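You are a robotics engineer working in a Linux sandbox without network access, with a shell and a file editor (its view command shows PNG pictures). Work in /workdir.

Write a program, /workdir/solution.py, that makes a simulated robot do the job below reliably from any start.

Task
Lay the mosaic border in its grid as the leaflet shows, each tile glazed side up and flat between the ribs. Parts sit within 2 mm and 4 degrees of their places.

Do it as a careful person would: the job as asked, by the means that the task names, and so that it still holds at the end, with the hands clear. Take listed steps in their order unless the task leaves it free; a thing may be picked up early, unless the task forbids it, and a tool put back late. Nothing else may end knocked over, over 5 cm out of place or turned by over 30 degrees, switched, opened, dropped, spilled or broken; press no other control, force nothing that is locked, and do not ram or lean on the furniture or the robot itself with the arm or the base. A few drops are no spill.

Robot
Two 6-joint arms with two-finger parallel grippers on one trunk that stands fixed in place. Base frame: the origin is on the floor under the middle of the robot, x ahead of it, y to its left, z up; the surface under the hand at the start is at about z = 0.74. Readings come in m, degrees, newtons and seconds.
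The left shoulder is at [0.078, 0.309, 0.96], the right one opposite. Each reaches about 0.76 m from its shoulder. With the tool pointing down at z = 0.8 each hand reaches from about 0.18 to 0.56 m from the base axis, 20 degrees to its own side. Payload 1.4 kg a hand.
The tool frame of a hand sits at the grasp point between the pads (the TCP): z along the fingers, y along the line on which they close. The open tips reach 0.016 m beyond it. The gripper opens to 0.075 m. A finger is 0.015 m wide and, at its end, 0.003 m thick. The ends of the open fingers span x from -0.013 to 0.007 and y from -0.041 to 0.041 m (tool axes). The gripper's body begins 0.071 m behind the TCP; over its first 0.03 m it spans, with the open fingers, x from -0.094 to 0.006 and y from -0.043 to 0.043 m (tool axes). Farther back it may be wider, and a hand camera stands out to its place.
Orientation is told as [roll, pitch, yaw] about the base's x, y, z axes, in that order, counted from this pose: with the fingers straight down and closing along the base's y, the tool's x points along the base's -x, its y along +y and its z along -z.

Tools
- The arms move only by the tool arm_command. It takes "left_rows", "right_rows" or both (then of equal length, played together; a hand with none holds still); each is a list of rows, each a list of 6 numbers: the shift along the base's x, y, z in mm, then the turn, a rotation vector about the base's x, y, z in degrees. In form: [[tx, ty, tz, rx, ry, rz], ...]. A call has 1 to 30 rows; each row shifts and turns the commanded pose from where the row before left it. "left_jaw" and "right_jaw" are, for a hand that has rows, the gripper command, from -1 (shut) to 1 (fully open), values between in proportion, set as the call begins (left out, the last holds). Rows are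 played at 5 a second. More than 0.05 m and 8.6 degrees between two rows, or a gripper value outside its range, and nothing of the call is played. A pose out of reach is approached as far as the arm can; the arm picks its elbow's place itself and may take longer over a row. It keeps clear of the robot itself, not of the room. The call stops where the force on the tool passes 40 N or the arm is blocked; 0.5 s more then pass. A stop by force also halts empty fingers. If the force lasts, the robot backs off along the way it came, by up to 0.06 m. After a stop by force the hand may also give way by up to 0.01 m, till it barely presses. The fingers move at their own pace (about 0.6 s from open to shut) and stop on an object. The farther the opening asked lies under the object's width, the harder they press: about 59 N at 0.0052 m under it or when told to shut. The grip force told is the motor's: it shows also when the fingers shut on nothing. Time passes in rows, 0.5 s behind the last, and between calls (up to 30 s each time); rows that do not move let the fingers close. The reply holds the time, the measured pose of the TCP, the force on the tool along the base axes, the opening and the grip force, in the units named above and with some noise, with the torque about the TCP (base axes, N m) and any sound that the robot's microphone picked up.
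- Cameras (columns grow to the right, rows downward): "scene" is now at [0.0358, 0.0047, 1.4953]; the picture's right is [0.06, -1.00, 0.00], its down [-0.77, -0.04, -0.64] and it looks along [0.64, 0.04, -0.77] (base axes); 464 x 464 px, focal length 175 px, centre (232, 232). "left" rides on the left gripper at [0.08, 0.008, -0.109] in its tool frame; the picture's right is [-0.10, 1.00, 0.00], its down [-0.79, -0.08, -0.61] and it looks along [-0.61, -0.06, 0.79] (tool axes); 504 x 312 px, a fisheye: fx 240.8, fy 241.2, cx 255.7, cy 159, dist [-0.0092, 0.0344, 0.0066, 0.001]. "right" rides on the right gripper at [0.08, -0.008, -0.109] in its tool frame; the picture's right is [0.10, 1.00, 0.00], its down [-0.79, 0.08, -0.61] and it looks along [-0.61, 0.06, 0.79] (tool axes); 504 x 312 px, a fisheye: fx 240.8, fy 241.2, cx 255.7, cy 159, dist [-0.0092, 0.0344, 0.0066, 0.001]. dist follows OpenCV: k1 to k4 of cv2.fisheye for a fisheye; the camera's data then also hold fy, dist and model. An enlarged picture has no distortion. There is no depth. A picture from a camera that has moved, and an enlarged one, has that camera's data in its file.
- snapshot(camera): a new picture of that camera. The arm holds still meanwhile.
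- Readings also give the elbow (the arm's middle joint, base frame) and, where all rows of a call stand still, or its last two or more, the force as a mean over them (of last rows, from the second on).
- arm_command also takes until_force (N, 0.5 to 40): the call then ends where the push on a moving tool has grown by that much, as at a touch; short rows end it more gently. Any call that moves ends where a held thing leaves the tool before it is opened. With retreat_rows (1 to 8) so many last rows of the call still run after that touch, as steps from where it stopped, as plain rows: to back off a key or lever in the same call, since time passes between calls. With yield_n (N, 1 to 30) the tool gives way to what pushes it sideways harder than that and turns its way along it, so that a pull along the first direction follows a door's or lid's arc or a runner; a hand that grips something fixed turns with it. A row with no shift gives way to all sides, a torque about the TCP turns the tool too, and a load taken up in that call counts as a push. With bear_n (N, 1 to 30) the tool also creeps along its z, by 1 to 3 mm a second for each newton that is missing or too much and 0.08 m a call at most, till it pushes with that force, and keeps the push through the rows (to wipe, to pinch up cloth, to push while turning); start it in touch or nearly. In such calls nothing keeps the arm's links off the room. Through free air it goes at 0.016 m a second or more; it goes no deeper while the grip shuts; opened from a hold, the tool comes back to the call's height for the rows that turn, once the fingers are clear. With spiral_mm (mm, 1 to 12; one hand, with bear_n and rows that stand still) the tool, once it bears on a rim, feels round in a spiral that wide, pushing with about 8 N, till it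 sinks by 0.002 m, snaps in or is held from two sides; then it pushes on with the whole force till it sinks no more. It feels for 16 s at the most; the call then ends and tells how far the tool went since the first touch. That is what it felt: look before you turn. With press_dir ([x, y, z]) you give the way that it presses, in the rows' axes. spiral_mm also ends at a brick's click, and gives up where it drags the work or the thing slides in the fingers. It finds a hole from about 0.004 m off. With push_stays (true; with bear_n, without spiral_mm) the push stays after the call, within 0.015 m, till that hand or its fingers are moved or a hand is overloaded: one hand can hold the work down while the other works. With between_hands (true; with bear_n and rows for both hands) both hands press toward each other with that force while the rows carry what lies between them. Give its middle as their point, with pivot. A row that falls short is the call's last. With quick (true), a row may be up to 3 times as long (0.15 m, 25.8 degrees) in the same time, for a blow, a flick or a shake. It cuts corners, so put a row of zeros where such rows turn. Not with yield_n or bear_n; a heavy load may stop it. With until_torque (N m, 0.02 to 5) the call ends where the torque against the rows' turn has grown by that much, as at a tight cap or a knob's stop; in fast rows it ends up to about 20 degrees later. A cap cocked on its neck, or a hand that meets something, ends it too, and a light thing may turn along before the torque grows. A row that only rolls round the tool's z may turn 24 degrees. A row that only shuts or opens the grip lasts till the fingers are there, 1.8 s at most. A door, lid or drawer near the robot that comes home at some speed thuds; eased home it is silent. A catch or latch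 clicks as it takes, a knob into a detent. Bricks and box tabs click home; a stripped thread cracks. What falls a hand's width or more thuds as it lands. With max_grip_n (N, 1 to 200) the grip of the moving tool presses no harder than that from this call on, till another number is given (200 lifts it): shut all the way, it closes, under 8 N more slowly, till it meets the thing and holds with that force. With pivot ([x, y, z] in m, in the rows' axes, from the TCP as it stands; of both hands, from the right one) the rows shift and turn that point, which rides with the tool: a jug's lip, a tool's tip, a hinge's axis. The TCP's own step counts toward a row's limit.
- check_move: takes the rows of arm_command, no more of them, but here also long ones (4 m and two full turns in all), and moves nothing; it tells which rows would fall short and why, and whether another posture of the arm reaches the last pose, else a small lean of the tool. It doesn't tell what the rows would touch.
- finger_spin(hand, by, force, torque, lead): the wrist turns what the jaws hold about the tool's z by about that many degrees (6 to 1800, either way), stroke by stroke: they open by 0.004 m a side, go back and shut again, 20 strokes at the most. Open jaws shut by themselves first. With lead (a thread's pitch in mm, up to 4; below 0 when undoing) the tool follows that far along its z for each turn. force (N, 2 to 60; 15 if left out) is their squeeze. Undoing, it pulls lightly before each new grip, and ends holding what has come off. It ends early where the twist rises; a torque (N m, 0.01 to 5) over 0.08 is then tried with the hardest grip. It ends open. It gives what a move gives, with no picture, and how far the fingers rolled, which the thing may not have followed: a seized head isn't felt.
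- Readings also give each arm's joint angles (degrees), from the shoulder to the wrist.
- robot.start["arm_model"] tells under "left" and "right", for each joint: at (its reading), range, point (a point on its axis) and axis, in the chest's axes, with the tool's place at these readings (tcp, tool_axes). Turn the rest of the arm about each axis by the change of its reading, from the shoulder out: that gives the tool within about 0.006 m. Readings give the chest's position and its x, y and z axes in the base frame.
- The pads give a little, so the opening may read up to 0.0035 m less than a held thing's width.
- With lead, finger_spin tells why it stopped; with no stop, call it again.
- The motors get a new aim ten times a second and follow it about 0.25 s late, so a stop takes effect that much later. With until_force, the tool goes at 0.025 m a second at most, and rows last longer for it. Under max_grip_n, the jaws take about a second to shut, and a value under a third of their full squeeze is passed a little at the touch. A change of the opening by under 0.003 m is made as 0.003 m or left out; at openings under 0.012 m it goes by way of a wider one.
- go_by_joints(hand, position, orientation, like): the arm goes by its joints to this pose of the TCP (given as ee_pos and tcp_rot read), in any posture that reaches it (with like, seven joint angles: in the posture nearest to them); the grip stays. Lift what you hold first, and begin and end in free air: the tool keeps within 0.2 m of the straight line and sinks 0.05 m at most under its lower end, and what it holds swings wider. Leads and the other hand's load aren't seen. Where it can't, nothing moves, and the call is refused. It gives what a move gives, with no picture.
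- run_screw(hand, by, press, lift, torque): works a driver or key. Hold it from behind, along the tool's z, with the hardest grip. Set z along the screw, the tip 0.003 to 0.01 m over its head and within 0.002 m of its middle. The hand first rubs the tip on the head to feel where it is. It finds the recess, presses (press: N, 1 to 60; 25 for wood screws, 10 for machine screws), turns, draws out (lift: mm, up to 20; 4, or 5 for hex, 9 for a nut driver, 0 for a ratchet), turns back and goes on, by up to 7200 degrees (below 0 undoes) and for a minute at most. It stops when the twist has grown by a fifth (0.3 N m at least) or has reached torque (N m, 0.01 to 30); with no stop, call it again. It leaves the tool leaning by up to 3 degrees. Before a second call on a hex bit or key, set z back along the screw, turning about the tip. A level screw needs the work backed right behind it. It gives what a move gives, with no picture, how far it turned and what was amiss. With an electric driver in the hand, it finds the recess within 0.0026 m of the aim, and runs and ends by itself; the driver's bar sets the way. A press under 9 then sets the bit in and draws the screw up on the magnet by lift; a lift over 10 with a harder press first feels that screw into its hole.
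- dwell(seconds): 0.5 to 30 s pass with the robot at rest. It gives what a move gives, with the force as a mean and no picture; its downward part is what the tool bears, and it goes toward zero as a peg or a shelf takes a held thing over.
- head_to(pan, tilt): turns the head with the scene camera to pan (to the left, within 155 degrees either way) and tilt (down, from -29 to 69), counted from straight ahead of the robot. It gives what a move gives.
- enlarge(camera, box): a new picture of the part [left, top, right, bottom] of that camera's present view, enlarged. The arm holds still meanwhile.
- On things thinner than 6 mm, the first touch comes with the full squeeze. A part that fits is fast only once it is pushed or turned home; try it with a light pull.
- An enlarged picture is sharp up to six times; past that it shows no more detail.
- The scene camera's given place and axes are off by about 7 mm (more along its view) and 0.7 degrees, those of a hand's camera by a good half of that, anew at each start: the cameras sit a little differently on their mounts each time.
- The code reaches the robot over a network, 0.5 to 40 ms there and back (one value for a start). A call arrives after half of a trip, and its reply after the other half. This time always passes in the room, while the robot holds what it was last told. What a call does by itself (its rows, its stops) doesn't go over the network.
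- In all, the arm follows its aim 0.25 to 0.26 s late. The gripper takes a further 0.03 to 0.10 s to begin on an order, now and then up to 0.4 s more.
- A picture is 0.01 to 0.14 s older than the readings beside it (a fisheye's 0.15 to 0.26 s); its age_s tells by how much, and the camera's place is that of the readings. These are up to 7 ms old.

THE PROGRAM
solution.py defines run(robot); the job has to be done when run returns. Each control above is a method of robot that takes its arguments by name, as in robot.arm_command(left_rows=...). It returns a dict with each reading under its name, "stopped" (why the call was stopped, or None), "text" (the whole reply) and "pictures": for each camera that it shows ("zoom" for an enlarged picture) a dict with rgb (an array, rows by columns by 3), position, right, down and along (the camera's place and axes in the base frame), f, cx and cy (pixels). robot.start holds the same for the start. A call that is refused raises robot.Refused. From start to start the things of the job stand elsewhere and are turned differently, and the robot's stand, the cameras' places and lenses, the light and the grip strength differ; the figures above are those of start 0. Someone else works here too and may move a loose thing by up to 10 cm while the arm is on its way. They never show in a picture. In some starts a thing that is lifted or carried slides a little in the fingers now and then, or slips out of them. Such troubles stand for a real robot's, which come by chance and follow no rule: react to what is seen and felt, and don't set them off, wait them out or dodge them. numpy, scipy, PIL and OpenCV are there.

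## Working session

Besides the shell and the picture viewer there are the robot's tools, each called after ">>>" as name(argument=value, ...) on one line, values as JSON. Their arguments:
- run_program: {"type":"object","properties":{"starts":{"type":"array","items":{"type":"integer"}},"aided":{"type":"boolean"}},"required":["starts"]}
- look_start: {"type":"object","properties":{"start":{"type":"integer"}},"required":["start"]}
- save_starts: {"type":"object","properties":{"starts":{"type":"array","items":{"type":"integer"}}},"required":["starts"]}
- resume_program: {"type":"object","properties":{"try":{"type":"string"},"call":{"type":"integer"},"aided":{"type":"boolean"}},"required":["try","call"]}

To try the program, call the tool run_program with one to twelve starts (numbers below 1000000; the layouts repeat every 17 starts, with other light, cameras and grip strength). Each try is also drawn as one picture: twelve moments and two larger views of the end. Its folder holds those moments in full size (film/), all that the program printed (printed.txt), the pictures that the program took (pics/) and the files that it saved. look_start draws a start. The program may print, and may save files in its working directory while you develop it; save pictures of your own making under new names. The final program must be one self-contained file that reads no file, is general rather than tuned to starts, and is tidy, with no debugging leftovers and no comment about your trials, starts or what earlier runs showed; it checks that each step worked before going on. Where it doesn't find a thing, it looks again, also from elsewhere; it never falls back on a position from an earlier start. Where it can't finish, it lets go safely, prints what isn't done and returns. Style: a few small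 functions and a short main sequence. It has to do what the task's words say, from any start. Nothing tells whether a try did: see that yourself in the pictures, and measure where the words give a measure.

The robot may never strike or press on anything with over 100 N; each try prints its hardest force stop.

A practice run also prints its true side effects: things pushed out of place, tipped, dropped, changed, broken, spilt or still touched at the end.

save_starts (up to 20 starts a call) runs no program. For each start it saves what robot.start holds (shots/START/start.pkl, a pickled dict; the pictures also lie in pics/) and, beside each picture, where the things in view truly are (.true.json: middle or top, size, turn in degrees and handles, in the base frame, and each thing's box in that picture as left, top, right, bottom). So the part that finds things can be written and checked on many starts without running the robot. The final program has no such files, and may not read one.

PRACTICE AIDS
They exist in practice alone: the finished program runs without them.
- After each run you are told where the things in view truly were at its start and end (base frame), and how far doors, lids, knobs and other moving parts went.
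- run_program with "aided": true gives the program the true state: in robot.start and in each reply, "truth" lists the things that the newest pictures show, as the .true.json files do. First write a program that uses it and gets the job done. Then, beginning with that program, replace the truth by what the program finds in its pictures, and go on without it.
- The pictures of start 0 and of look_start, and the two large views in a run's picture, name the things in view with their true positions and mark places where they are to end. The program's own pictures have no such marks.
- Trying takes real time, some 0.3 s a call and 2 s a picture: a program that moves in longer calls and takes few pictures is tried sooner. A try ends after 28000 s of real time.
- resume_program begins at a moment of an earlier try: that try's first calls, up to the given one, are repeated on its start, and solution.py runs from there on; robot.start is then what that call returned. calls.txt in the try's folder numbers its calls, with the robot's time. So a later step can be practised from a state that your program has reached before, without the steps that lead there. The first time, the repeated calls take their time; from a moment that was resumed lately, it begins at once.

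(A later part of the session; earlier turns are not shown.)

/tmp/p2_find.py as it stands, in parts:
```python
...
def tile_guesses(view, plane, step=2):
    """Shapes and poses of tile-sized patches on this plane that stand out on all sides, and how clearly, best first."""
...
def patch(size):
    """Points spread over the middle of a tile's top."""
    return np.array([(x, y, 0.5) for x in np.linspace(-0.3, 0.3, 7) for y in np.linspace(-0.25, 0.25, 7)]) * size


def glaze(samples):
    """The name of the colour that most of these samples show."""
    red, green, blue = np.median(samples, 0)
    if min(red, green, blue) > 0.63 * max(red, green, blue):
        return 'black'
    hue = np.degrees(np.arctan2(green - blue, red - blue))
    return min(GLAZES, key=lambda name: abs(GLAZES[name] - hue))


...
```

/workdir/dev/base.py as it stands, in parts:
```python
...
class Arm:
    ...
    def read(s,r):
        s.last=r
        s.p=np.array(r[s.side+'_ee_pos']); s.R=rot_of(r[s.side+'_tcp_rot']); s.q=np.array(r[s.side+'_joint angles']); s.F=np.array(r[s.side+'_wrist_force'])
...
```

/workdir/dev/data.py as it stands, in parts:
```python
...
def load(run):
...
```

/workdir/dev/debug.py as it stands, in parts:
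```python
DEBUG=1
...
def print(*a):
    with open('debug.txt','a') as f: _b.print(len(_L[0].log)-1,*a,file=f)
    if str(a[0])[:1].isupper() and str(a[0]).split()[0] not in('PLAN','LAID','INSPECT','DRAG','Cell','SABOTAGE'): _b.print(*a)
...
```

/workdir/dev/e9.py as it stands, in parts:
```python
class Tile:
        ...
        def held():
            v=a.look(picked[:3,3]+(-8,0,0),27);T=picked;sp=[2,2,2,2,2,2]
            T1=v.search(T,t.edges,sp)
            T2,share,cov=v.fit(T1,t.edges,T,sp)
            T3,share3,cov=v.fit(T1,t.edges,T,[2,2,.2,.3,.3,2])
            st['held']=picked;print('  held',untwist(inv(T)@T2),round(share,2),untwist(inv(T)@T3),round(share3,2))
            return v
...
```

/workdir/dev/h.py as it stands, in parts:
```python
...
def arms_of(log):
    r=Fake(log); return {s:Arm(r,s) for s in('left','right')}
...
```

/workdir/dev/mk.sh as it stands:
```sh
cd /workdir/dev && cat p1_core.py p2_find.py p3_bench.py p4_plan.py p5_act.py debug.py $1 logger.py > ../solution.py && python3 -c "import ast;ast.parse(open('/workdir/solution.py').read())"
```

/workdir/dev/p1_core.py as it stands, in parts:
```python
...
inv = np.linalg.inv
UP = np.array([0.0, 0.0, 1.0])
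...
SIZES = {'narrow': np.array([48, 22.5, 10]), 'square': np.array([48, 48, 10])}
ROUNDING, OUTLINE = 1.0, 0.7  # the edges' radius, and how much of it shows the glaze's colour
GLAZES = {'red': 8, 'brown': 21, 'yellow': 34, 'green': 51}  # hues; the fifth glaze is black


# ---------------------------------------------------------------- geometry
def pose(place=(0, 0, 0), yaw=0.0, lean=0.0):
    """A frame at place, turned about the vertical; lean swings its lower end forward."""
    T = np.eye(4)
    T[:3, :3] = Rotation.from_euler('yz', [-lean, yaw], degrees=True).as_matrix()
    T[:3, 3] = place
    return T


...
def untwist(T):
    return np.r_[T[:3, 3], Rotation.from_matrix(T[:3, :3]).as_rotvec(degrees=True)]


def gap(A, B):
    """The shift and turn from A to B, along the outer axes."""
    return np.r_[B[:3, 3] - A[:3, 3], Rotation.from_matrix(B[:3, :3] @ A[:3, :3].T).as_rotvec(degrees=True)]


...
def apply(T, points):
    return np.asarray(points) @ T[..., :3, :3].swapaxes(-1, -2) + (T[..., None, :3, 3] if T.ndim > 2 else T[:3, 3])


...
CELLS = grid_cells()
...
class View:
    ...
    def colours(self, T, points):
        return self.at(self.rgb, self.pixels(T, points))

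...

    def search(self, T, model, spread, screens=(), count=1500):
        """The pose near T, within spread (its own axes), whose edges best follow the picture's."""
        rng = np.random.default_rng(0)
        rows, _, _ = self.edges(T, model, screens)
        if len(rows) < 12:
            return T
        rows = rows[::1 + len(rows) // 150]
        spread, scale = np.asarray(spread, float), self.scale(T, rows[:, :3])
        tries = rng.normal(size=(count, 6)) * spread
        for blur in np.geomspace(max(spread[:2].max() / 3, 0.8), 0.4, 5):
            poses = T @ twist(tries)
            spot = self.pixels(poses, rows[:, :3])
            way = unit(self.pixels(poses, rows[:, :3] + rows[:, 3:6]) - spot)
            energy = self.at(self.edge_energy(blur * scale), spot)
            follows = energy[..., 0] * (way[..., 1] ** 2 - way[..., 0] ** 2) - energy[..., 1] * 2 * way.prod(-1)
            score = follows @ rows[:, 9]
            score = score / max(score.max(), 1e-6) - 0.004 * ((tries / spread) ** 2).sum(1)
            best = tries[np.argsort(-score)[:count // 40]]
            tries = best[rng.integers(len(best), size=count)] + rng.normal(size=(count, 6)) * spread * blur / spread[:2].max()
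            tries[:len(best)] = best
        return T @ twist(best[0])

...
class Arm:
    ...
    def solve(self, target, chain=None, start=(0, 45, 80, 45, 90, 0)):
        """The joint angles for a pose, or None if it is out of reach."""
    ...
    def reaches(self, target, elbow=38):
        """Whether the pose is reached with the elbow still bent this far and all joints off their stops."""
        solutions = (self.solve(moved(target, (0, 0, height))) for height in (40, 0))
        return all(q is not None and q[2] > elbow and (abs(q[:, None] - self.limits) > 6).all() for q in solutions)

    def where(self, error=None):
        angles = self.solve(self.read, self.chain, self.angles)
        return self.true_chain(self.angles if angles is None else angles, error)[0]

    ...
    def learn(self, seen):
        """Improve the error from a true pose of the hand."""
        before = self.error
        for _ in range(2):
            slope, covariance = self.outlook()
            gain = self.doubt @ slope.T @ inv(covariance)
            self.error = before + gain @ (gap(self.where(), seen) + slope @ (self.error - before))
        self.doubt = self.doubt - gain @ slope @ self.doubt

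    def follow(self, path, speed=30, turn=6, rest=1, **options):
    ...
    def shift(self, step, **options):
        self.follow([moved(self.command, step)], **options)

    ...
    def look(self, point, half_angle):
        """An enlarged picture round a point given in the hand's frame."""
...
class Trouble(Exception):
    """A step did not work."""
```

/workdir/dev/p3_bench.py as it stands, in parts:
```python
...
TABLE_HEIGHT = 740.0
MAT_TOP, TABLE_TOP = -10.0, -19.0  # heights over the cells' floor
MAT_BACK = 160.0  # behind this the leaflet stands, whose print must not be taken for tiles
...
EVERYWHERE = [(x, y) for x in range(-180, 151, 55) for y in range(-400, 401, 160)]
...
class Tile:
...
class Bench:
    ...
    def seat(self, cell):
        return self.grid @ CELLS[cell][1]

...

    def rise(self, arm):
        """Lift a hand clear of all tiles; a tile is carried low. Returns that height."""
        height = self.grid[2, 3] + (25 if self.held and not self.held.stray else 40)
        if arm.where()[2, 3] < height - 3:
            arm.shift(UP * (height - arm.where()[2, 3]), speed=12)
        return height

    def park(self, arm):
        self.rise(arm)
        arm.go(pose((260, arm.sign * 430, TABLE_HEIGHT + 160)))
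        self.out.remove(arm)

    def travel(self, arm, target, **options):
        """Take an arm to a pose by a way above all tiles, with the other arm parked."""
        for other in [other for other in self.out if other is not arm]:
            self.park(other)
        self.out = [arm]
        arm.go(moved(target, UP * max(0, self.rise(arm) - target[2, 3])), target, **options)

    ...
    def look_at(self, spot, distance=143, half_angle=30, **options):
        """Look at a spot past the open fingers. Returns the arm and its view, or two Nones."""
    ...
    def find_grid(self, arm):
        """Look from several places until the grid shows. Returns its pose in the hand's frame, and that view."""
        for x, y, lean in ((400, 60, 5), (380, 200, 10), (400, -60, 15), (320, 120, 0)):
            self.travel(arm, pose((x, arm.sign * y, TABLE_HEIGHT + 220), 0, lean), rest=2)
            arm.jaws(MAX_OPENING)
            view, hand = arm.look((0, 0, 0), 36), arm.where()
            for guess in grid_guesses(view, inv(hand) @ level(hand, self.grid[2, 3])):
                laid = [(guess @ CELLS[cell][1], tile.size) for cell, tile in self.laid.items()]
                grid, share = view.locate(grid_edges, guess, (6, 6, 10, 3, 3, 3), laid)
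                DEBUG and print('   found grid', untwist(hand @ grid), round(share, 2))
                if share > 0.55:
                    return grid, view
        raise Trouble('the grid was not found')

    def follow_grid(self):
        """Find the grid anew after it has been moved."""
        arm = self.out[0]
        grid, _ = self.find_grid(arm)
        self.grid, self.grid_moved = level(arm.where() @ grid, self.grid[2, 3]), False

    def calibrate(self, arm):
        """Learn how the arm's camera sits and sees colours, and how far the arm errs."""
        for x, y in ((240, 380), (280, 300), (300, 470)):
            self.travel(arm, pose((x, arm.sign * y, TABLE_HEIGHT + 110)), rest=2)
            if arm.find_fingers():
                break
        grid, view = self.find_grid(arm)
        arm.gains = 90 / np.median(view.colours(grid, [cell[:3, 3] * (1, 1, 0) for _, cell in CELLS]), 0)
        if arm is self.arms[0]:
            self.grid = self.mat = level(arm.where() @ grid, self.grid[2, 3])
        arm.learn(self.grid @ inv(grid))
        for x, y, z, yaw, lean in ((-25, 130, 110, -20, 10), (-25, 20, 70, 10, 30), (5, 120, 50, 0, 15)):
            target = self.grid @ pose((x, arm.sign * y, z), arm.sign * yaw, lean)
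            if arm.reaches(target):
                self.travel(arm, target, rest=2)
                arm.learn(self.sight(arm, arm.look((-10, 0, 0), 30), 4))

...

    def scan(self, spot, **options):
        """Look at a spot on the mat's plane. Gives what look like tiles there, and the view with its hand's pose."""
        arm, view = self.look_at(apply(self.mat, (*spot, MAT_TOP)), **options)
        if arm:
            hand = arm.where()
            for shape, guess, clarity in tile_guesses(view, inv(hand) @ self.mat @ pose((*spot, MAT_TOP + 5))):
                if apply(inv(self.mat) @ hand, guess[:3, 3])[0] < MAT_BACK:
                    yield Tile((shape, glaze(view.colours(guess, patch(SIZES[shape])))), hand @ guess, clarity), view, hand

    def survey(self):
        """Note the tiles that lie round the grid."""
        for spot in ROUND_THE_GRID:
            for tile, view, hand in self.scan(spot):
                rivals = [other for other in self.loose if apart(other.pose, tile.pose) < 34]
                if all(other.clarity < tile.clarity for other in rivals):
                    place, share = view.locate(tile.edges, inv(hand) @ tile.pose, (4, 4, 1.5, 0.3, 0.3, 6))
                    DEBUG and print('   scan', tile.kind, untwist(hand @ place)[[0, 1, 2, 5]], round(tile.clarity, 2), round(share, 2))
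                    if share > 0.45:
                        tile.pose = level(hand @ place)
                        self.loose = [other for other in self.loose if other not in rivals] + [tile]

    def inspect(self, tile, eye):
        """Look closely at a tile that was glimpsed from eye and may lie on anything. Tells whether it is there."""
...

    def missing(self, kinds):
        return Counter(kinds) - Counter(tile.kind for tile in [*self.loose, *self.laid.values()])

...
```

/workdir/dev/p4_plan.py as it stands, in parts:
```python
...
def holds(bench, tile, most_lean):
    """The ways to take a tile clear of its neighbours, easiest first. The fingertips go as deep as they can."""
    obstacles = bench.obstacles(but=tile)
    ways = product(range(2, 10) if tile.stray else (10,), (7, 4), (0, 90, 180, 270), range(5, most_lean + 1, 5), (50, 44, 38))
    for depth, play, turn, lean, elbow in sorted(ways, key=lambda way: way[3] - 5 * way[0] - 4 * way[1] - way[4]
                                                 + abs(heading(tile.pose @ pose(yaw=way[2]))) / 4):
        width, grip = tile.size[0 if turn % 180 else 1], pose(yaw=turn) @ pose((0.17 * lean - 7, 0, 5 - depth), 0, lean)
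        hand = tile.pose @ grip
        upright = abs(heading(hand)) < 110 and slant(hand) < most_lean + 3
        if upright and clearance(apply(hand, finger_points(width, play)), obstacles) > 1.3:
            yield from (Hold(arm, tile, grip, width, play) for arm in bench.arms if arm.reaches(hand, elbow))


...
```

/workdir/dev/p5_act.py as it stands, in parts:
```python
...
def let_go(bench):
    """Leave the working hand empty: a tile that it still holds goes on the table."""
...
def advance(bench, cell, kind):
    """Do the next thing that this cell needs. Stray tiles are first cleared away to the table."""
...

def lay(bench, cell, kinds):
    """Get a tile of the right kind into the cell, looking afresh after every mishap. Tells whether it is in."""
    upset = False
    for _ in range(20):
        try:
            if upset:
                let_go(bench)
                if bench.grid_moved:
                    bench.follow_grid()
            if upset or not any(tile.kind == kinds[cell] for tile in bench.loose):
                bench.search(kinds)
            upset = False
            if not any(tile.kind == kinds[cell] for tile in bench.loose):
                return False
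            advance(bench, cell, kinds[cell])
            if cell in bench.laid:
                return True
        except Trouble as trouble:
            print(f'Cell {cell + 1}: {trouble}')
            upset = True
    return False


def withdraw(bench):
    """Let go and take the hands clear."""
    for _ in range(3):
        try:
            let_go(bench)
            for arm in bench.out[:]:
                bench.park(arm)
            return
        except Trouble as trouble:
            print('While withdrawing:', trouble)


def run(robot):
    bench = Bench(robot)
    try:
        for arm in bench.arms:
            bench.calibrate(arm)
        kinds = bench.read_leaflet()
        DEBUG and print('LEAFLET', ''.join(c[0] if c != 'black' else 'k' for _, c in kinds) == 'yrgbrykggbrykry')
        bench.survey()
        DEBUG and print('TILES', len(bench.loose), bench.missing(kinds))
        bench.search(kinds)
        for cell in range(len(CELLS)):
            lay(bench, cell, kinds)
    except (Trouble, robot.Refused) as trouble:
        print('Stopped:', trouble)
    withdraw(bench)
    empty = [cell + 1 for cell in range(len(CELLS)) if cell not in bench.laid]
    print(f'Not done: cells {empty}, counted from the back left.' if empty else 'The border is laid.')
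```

```bash
cd /workdir/dev; python3 - <<'E'
s=open('p3_bench.py').read()
old=s[s.index("    def rise(self"):s.index("    def park(")]
s=s.replace(old,'''    def rise(self, arm):
        """Lift a hand straight up, clear of all tiles; a tile is carried low. Returns that height."""
        height = self.grid[2, 3] + (32 if self.held and not self.held.stray else 45)
        climb = height - arm.where()[2, 3] + arm.read[2, 3] - arm.command[2, 3]
        if climb > 2:
            arm.shift(climb * UP, speed=12)
        return height

''')
old=s[s.index("        for x, y, lean in ((400, 60, 5)"):s.index("            view, hand = arm.look((0, 0, 0), 36)")]
s=s.replace(old,'''        for x, y, lean in ((370, 60, 10), (380, 200, 10), (340, -30, 20), (300, 120, 5)):
            self.travel(arm, pose((x, arm.sign * y, TABLE_HEIGHT + 205), 0, lean), rest=2)
''')
s=s.replace("arm.gains = 90 / np.median","arm.gains = PLATE_GREY / np.median")
old=s[s.index("    def scan("):s.index("    def survey(")]
s=s.replace(old,'''    def scan(self, spot, **options):
        """Look at a spot on the mat's plane. Gives what look like tiles there, and the view with its hand's pose."""
        arm, view = self.look_at(apply(self.mat, (*spot, MAT_TOP)), **options)
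        if arm:
            hand = arm.where()
            for shape, guess, clarity in tile_guesses(view, inv(hand) @ self.mat @ pose((*spot, MAT_TOP + 5))):
                colour = glaze(view.colours(guess, patch(SIZES[shape])))
                if colour and (inv(self.mat) @ hand @ guess)[0, 3] < MAT_BACK:
                    yield Tile((shape, colour), hand @ guess, clarity), view, hand

''')
old=s[s.index("    def search("):]
s=s.replace(old,'''    def knows(self, tile, within):
        """Whether a tile of this colour is known to lie this near to it."""
        twins = [other.pose for other in self.loose if other.kind[1] == tile.kind[1]]
        twins += [self.seat(cell) for cell, other in self.laid.items() if other.kind[1] == tile.kind[1]]
        return any(np.linalg.norm(gap(twin, tile.pose)[:3]) < within for twin in twins)

    def search(self, kinds):
        """Look round, from the hand outward and then from another side, until all tiles of these kinds are known."""
        near = apply(inv(self.mat), self.out[0].where()[:3, 3])[:2]
        spots = sorted([near] + EVERYWHERE, key=lambda spot: np.linalg.norm(np.subtract(spot, near) * (2, 1)))
        for (yaw, within), spot in product(((0, 20), (35, 0)), spots):
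            if not self.missing(kinds):
                return
            for tile, view, hand in self.scan(spot, yaws=[yaw]):
                DEBUG and print('   glimpse', tile.kind, untwist(tile.pose)[[0, 1, 5]], round(tile.clarity, 2), self.knows(tile, within))
                if tile.kind in self.missing(kinds) and not self.knows(tile, within):
                    if self.inspect(tile, apply(hand, view.eye)) and not self.knows(tile, 9):
                        self.loose.append(tile)

    def review(self):
        """Look over the mosaic, and strike off the laid tiles whose cells show the bare plate."""
        for side in (-1, 1):
            arm, view = self.look_at(apply(self.grid, (0, 80 * side, 10)))
            for cell, tile in list(self.laid.items()):
                if arm and side * CELLS[cell][1][1, 3] >= 0:
                    DEBUG and print('   review', cell, tile.kind, np.median(view.colours(inv(arm.where()) @ self.seat(cell), patch(tile.size)), 0), glaze(view.colours(inv(arm.where()) @ self.seat(cell), patch(tile.size))))
                    if not glaze(view.colours(inv(arm.where()) @ self.seat(cell), patch(tile.size))):
                        del self.laid[cell]
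''')
open('p3_bench.py','w').write(s)

s=open('p2_find.py').read()
s=s.replace('''    """The name of the colour that most of these samples show."""''','''    """The name of the glaze that most of these samples show, or None for a grey as light as the plate's."""''')
s=s.replace("        return 'black'\n","        return 'black' if green < 0.75 * PLATE_GREY else None\n")
open('p2_find.py','w').write(s)
s=open('p1_core.py').read()
s=s.replace("# hues; the fifth glaze is black\n","# hues; the fifth glaze is black\nPLATE_GREY = 90  # each camera's colours are scaled to show the plate in this grey\n")
open('p1_core.py','w').write(s)
s=open('p4_plan.py').read()
s=s.replace("range(2, 10) if","range(3, 10) if")
open('p4_plan.py','w').write(s)

s=open('p5_act.py').read()
old=s[s.index("def lay("):s.index("def withdraw(")]
s=s.replace(old,'''def lay(bench, cell, kinds):
    """Get a tile of the right kind into the cell, if there is one, taking stock afresh after every mishap."""
    upset = False
    for _ in range(16):
        if cell in bench.laid:
            return
        try:
            if bench.grid_moved:
                bench.follow_grid()
            if upset:
                let_go(bench)
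            if upset or not bench.has(kinds[cell]):
                bench.search(kinds)
            if not bench.has(kinds[cell]):
                return
            upset = False
            advance(bench, cell, kinds[cell])
        except Trouble as trouble:
            print(f'Cell {cell + 1}: {trouble}')
            upset = True
    if cell not in bench.laid:
        raise Trouble(f'cell {cell + 1} could not be filled')


''')
old=s[s.index("        for cell in range(len(CELLS)):\n            lay("):s.index("    except (Trouble, robot.Refused)")]
s=s.replace(old,'''        for _ in range(2):
            if len(bench.laid) < len(CELLS):
                for cell in range(len(CELLS)):
                    lay(bench, cell, kinds)
                bench.review()
''')
open('p5_act.py','w').write(s)
s=open('p3_bench.py').read()
s=s.replace('''    def missing(self, kinds):''','''    def has(self, kind):
        return any(tile.kind == kind for tile in self.loose)

    def missing(self, kinds):''')
open('p3_bench.py','w').write(s)
E
python3 - <<'E'
from h import *
log,zs=data.load('021_start5');a=arms_of(log)['left']
for x,y,lean in ((370, 60, 10), (380, 200, 10), (340, -30, 20), (300, 120, 5)): print(x,y,lean,a.solve(pose((x,y,945),0,lean)),a.reaches(pose((x,y,945),0,lean)))
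E
bash mk.sh sab3.py
```

```text
370 60 10 [36.16 28.18 72.38 71.36 95.88 35.75] True
380 200 10 [16.48 15.06 90.61 64.74 92.83 16.24] True
340 -30 20 [ 51.19  30.94  68.37  67.86 105.45  49.44] True
300 120 5 [33.24 11.23 95.71 68.9  92.74 33.14] True
```

>>> run_program(starts=[7,4], aided=true)

```text
start 7: the program ran to its end; ended at 3172 s after 1635 calls; force stops 1, the hardest at 43 N; side effects: none; picture: runs/022_start7/film.png
truly, at the start (base frame, m): mosaic grid middle [0.459, -0.015, 0.756], turned -92.0 degrees; square mosaic tile middle [0.495, -0.239, 0.754], turned -91.0 degrees; narrow mosaic tile middle [0.432, 0.29, 0.754], turned -94.0 degrees; square mosaic tile middle [0.576, -0.324, 0.754], turned -93.0 degrees; narrow mosaic tile middle [0.513, 0.205, 0.754], turned -88.0 degrees; square mosaic tile middle [0.582, -0.1, 0.754], turned -122.0 degrees; narrow mosaic tile middle [0.408, -0.318, 0.754], turned -89.0 degrees; square mosaic tile middle [0.492, -0.321, 0.754], turned -93.0 degrees; narrow mosaic tile middle [0.596, 0.202, 0.754], turned -92.0 degrees; square mosaic tile middle [0.516, 0.287, 0.754], turned -91.0 degrees; square mosaic tile middle [0.59, 0.08, 0.754], turned -96.0 degrees; narrow mosaic tile middle [0.412, -0.236, 0.754], turned -92.0 degrees; square mosaic tile middle [0.429, 0.208, 0.754], turned -94.0 degrees; narrow mosaic tile middle [0.586, -0.02, 0.754], turned -89.0 degrees; square mosaic tile middle [0.612, 0.266, 0.754], turned -177.0 degrees; square mosaic tile middle [0.579, -0.242, 0.754], turned -91.0 degrees
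truly, at the end (base frame, m): mosaic grid middle [0.464, -0.017, 0.756], turned -92.0 degrees; square mosaic tile middle [0.497, -0.239, 0.754], turned -91.0 degrees; narrow mosaic tile middle [0.495, 0.071, 0.764], turned -92.0 degrees; square mosaic tile middle [0.577, -0.324, 0.754], turned -93.0 degrees; narrow mosaic tile middle [0.492, -0.006, 0.764], turned -92.0 degrees; square mosaic tile middle [0.491, -0.043, 0.764], turned 178.0 degrees; narrow mosaic tile middle [0.334, -0.055, 0.745], turned 93.0 degrees; square mosaic tile middle [0.493, -0.321, 0.754], turned -93.0 degrees; narrow mosaic tile middle [0.597, 0.201, 0.754], turned -92.0 degrees; square mosaic tile middle [0.494, 0.033, 0.764], turned -92.0 degrees; square mosaic tile middle [0.591, 0.079, 0.754], turned -96.0 degrees; narrow mosaic tile middle [0.413, -0.236, 0.754], turned -92.0 degrees; square mosaic tile middle [0.496, 0.109, 0.764], turned -92.0 degrees; narrow mosaic tile middle [0.587, -0.021, 0.754], turned -89.0 degrees; square mosaic tile middle [0.534, 0.055, 0.765], turned 178.0 degrees; square mosaic tile middle [0.58, -0.242, 0.754], turned -91.0 degrees
LEAFLET True
TILES 15 Counter()
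Stopped: cell 6 could not be filled
Not done: cells [6, 7, 8, 9, 10, 11, 12, 13, 14, 15], counted from the back left.

start 4: the program ran to its end; ended at 2762 s after 1500 calls; force stops 0; side effects: none; picture: runs/022_start4/film.png
truly, at the start (base frame, m): mosaic grid middle [0.464, 0.124, 0.756], turned -92.0 degrees; square mosaic tile middle [0.501, -0.099, 0.754], turned -91.0 degrees; narrow mosaic tile middle [0.435, 0.429, 0.754], turned -94.0 degrees; square mosaic tile middle [0.582, -0.184, 0.754], turned -92.0 degrees; narrow mosaic tile middle [0.516, 0.345, 0.754], turned -88.0 degrees; square mosaic tile middle [0.587, 0.02, 0.754], turned -89.0 degrees; narrow mosaic tile middle [0.414, -0.178, 0.754], turned -89.0 degrees; square mosaic tile middle [0.498, -0.181, 0.754], turned -93.0 degrees; narrow mosaic tile middle [0.61, 0.351, 0.754], turned 121.0 degrees; square mosaic tile middle [0.519, 0.427, 0.754], turned -91.0 degrees; square mosaic tile middle [0.594, 0.22, 0.754], turned -95.0 degrees; narrow mosaic tile middle [0.43, -0.094, 0.754], turned -44.0 degrees; square mosaic tile middle [0.432, 0.347, 0.754], turned -94.0 degrees; narrow mosaic tile middle [0.591, 0.12, 0.754], turned -89.0 degrees; square mosaic tile middle [0.603, 0.424, 0.754], turned -95.0 degrees; square mosaic tile middle [0.585, -0.102, 0.754], turned -90.0 degrees
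truly, at the end (base frame, m): mosaic grid middle [0.465, 0.123, 0.756], turned -92.0 degrees; square mosaic tile middle [0.502, -0.099, 0.754], turned -91.0 degrees; narrow mosaic tile middle [0.497, 0.212, 0.764], turned -92.0 degrees; square mosaic tile middle [0.583, -0.184, 0.754], turned -92.0 degrees; narrow mosaic tile middle [0.494, 0.135, 0.764], turned -92.0 degrees; square mosaic tile middle [0.588, 0.02, 0.754], turned -89.0 degrees; narrow mosaic tile middle [0.492, 0.058, 0.764], turned -92.0 degrees; square mosaic tile middle [0.491, 0.021, 0.764], turned -92.0 degrees; narrow mosaic tile middle [0.538, 0.089, 0.764], turned 88.0 degrees; square mosaic tile middle [0.495, 0.173, 0.764], turned -92.0 degrees; square mosaic tile middle [0.595, 0.22, 0.754], turned -95.0 degrees; narrow mosaic tile middle [0.431, -0.094, 0.754], turned -44.0 degrees; square mosaic tile middle [0.498, 0.249, 0.764], turned 178.0 degrees; narrow mosaic tile middle [0.591, 0.12, 0.754], turned -89.0 degrees; square mosaic tile middle [0.492, 0.096, 0.764], turned 178.0 degrees; square mosaic tile middle [0.585, -0.102, 0.754], turned -91.0 degrees
LEAFLET True
TILES 15 Counter()
Stopped: cell 8 could not be filled
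While withdrawing: the left arm fell short
Not done: cells [8, 9, 10, 11, 12, 13, 14, 15], counted from the back left.
```

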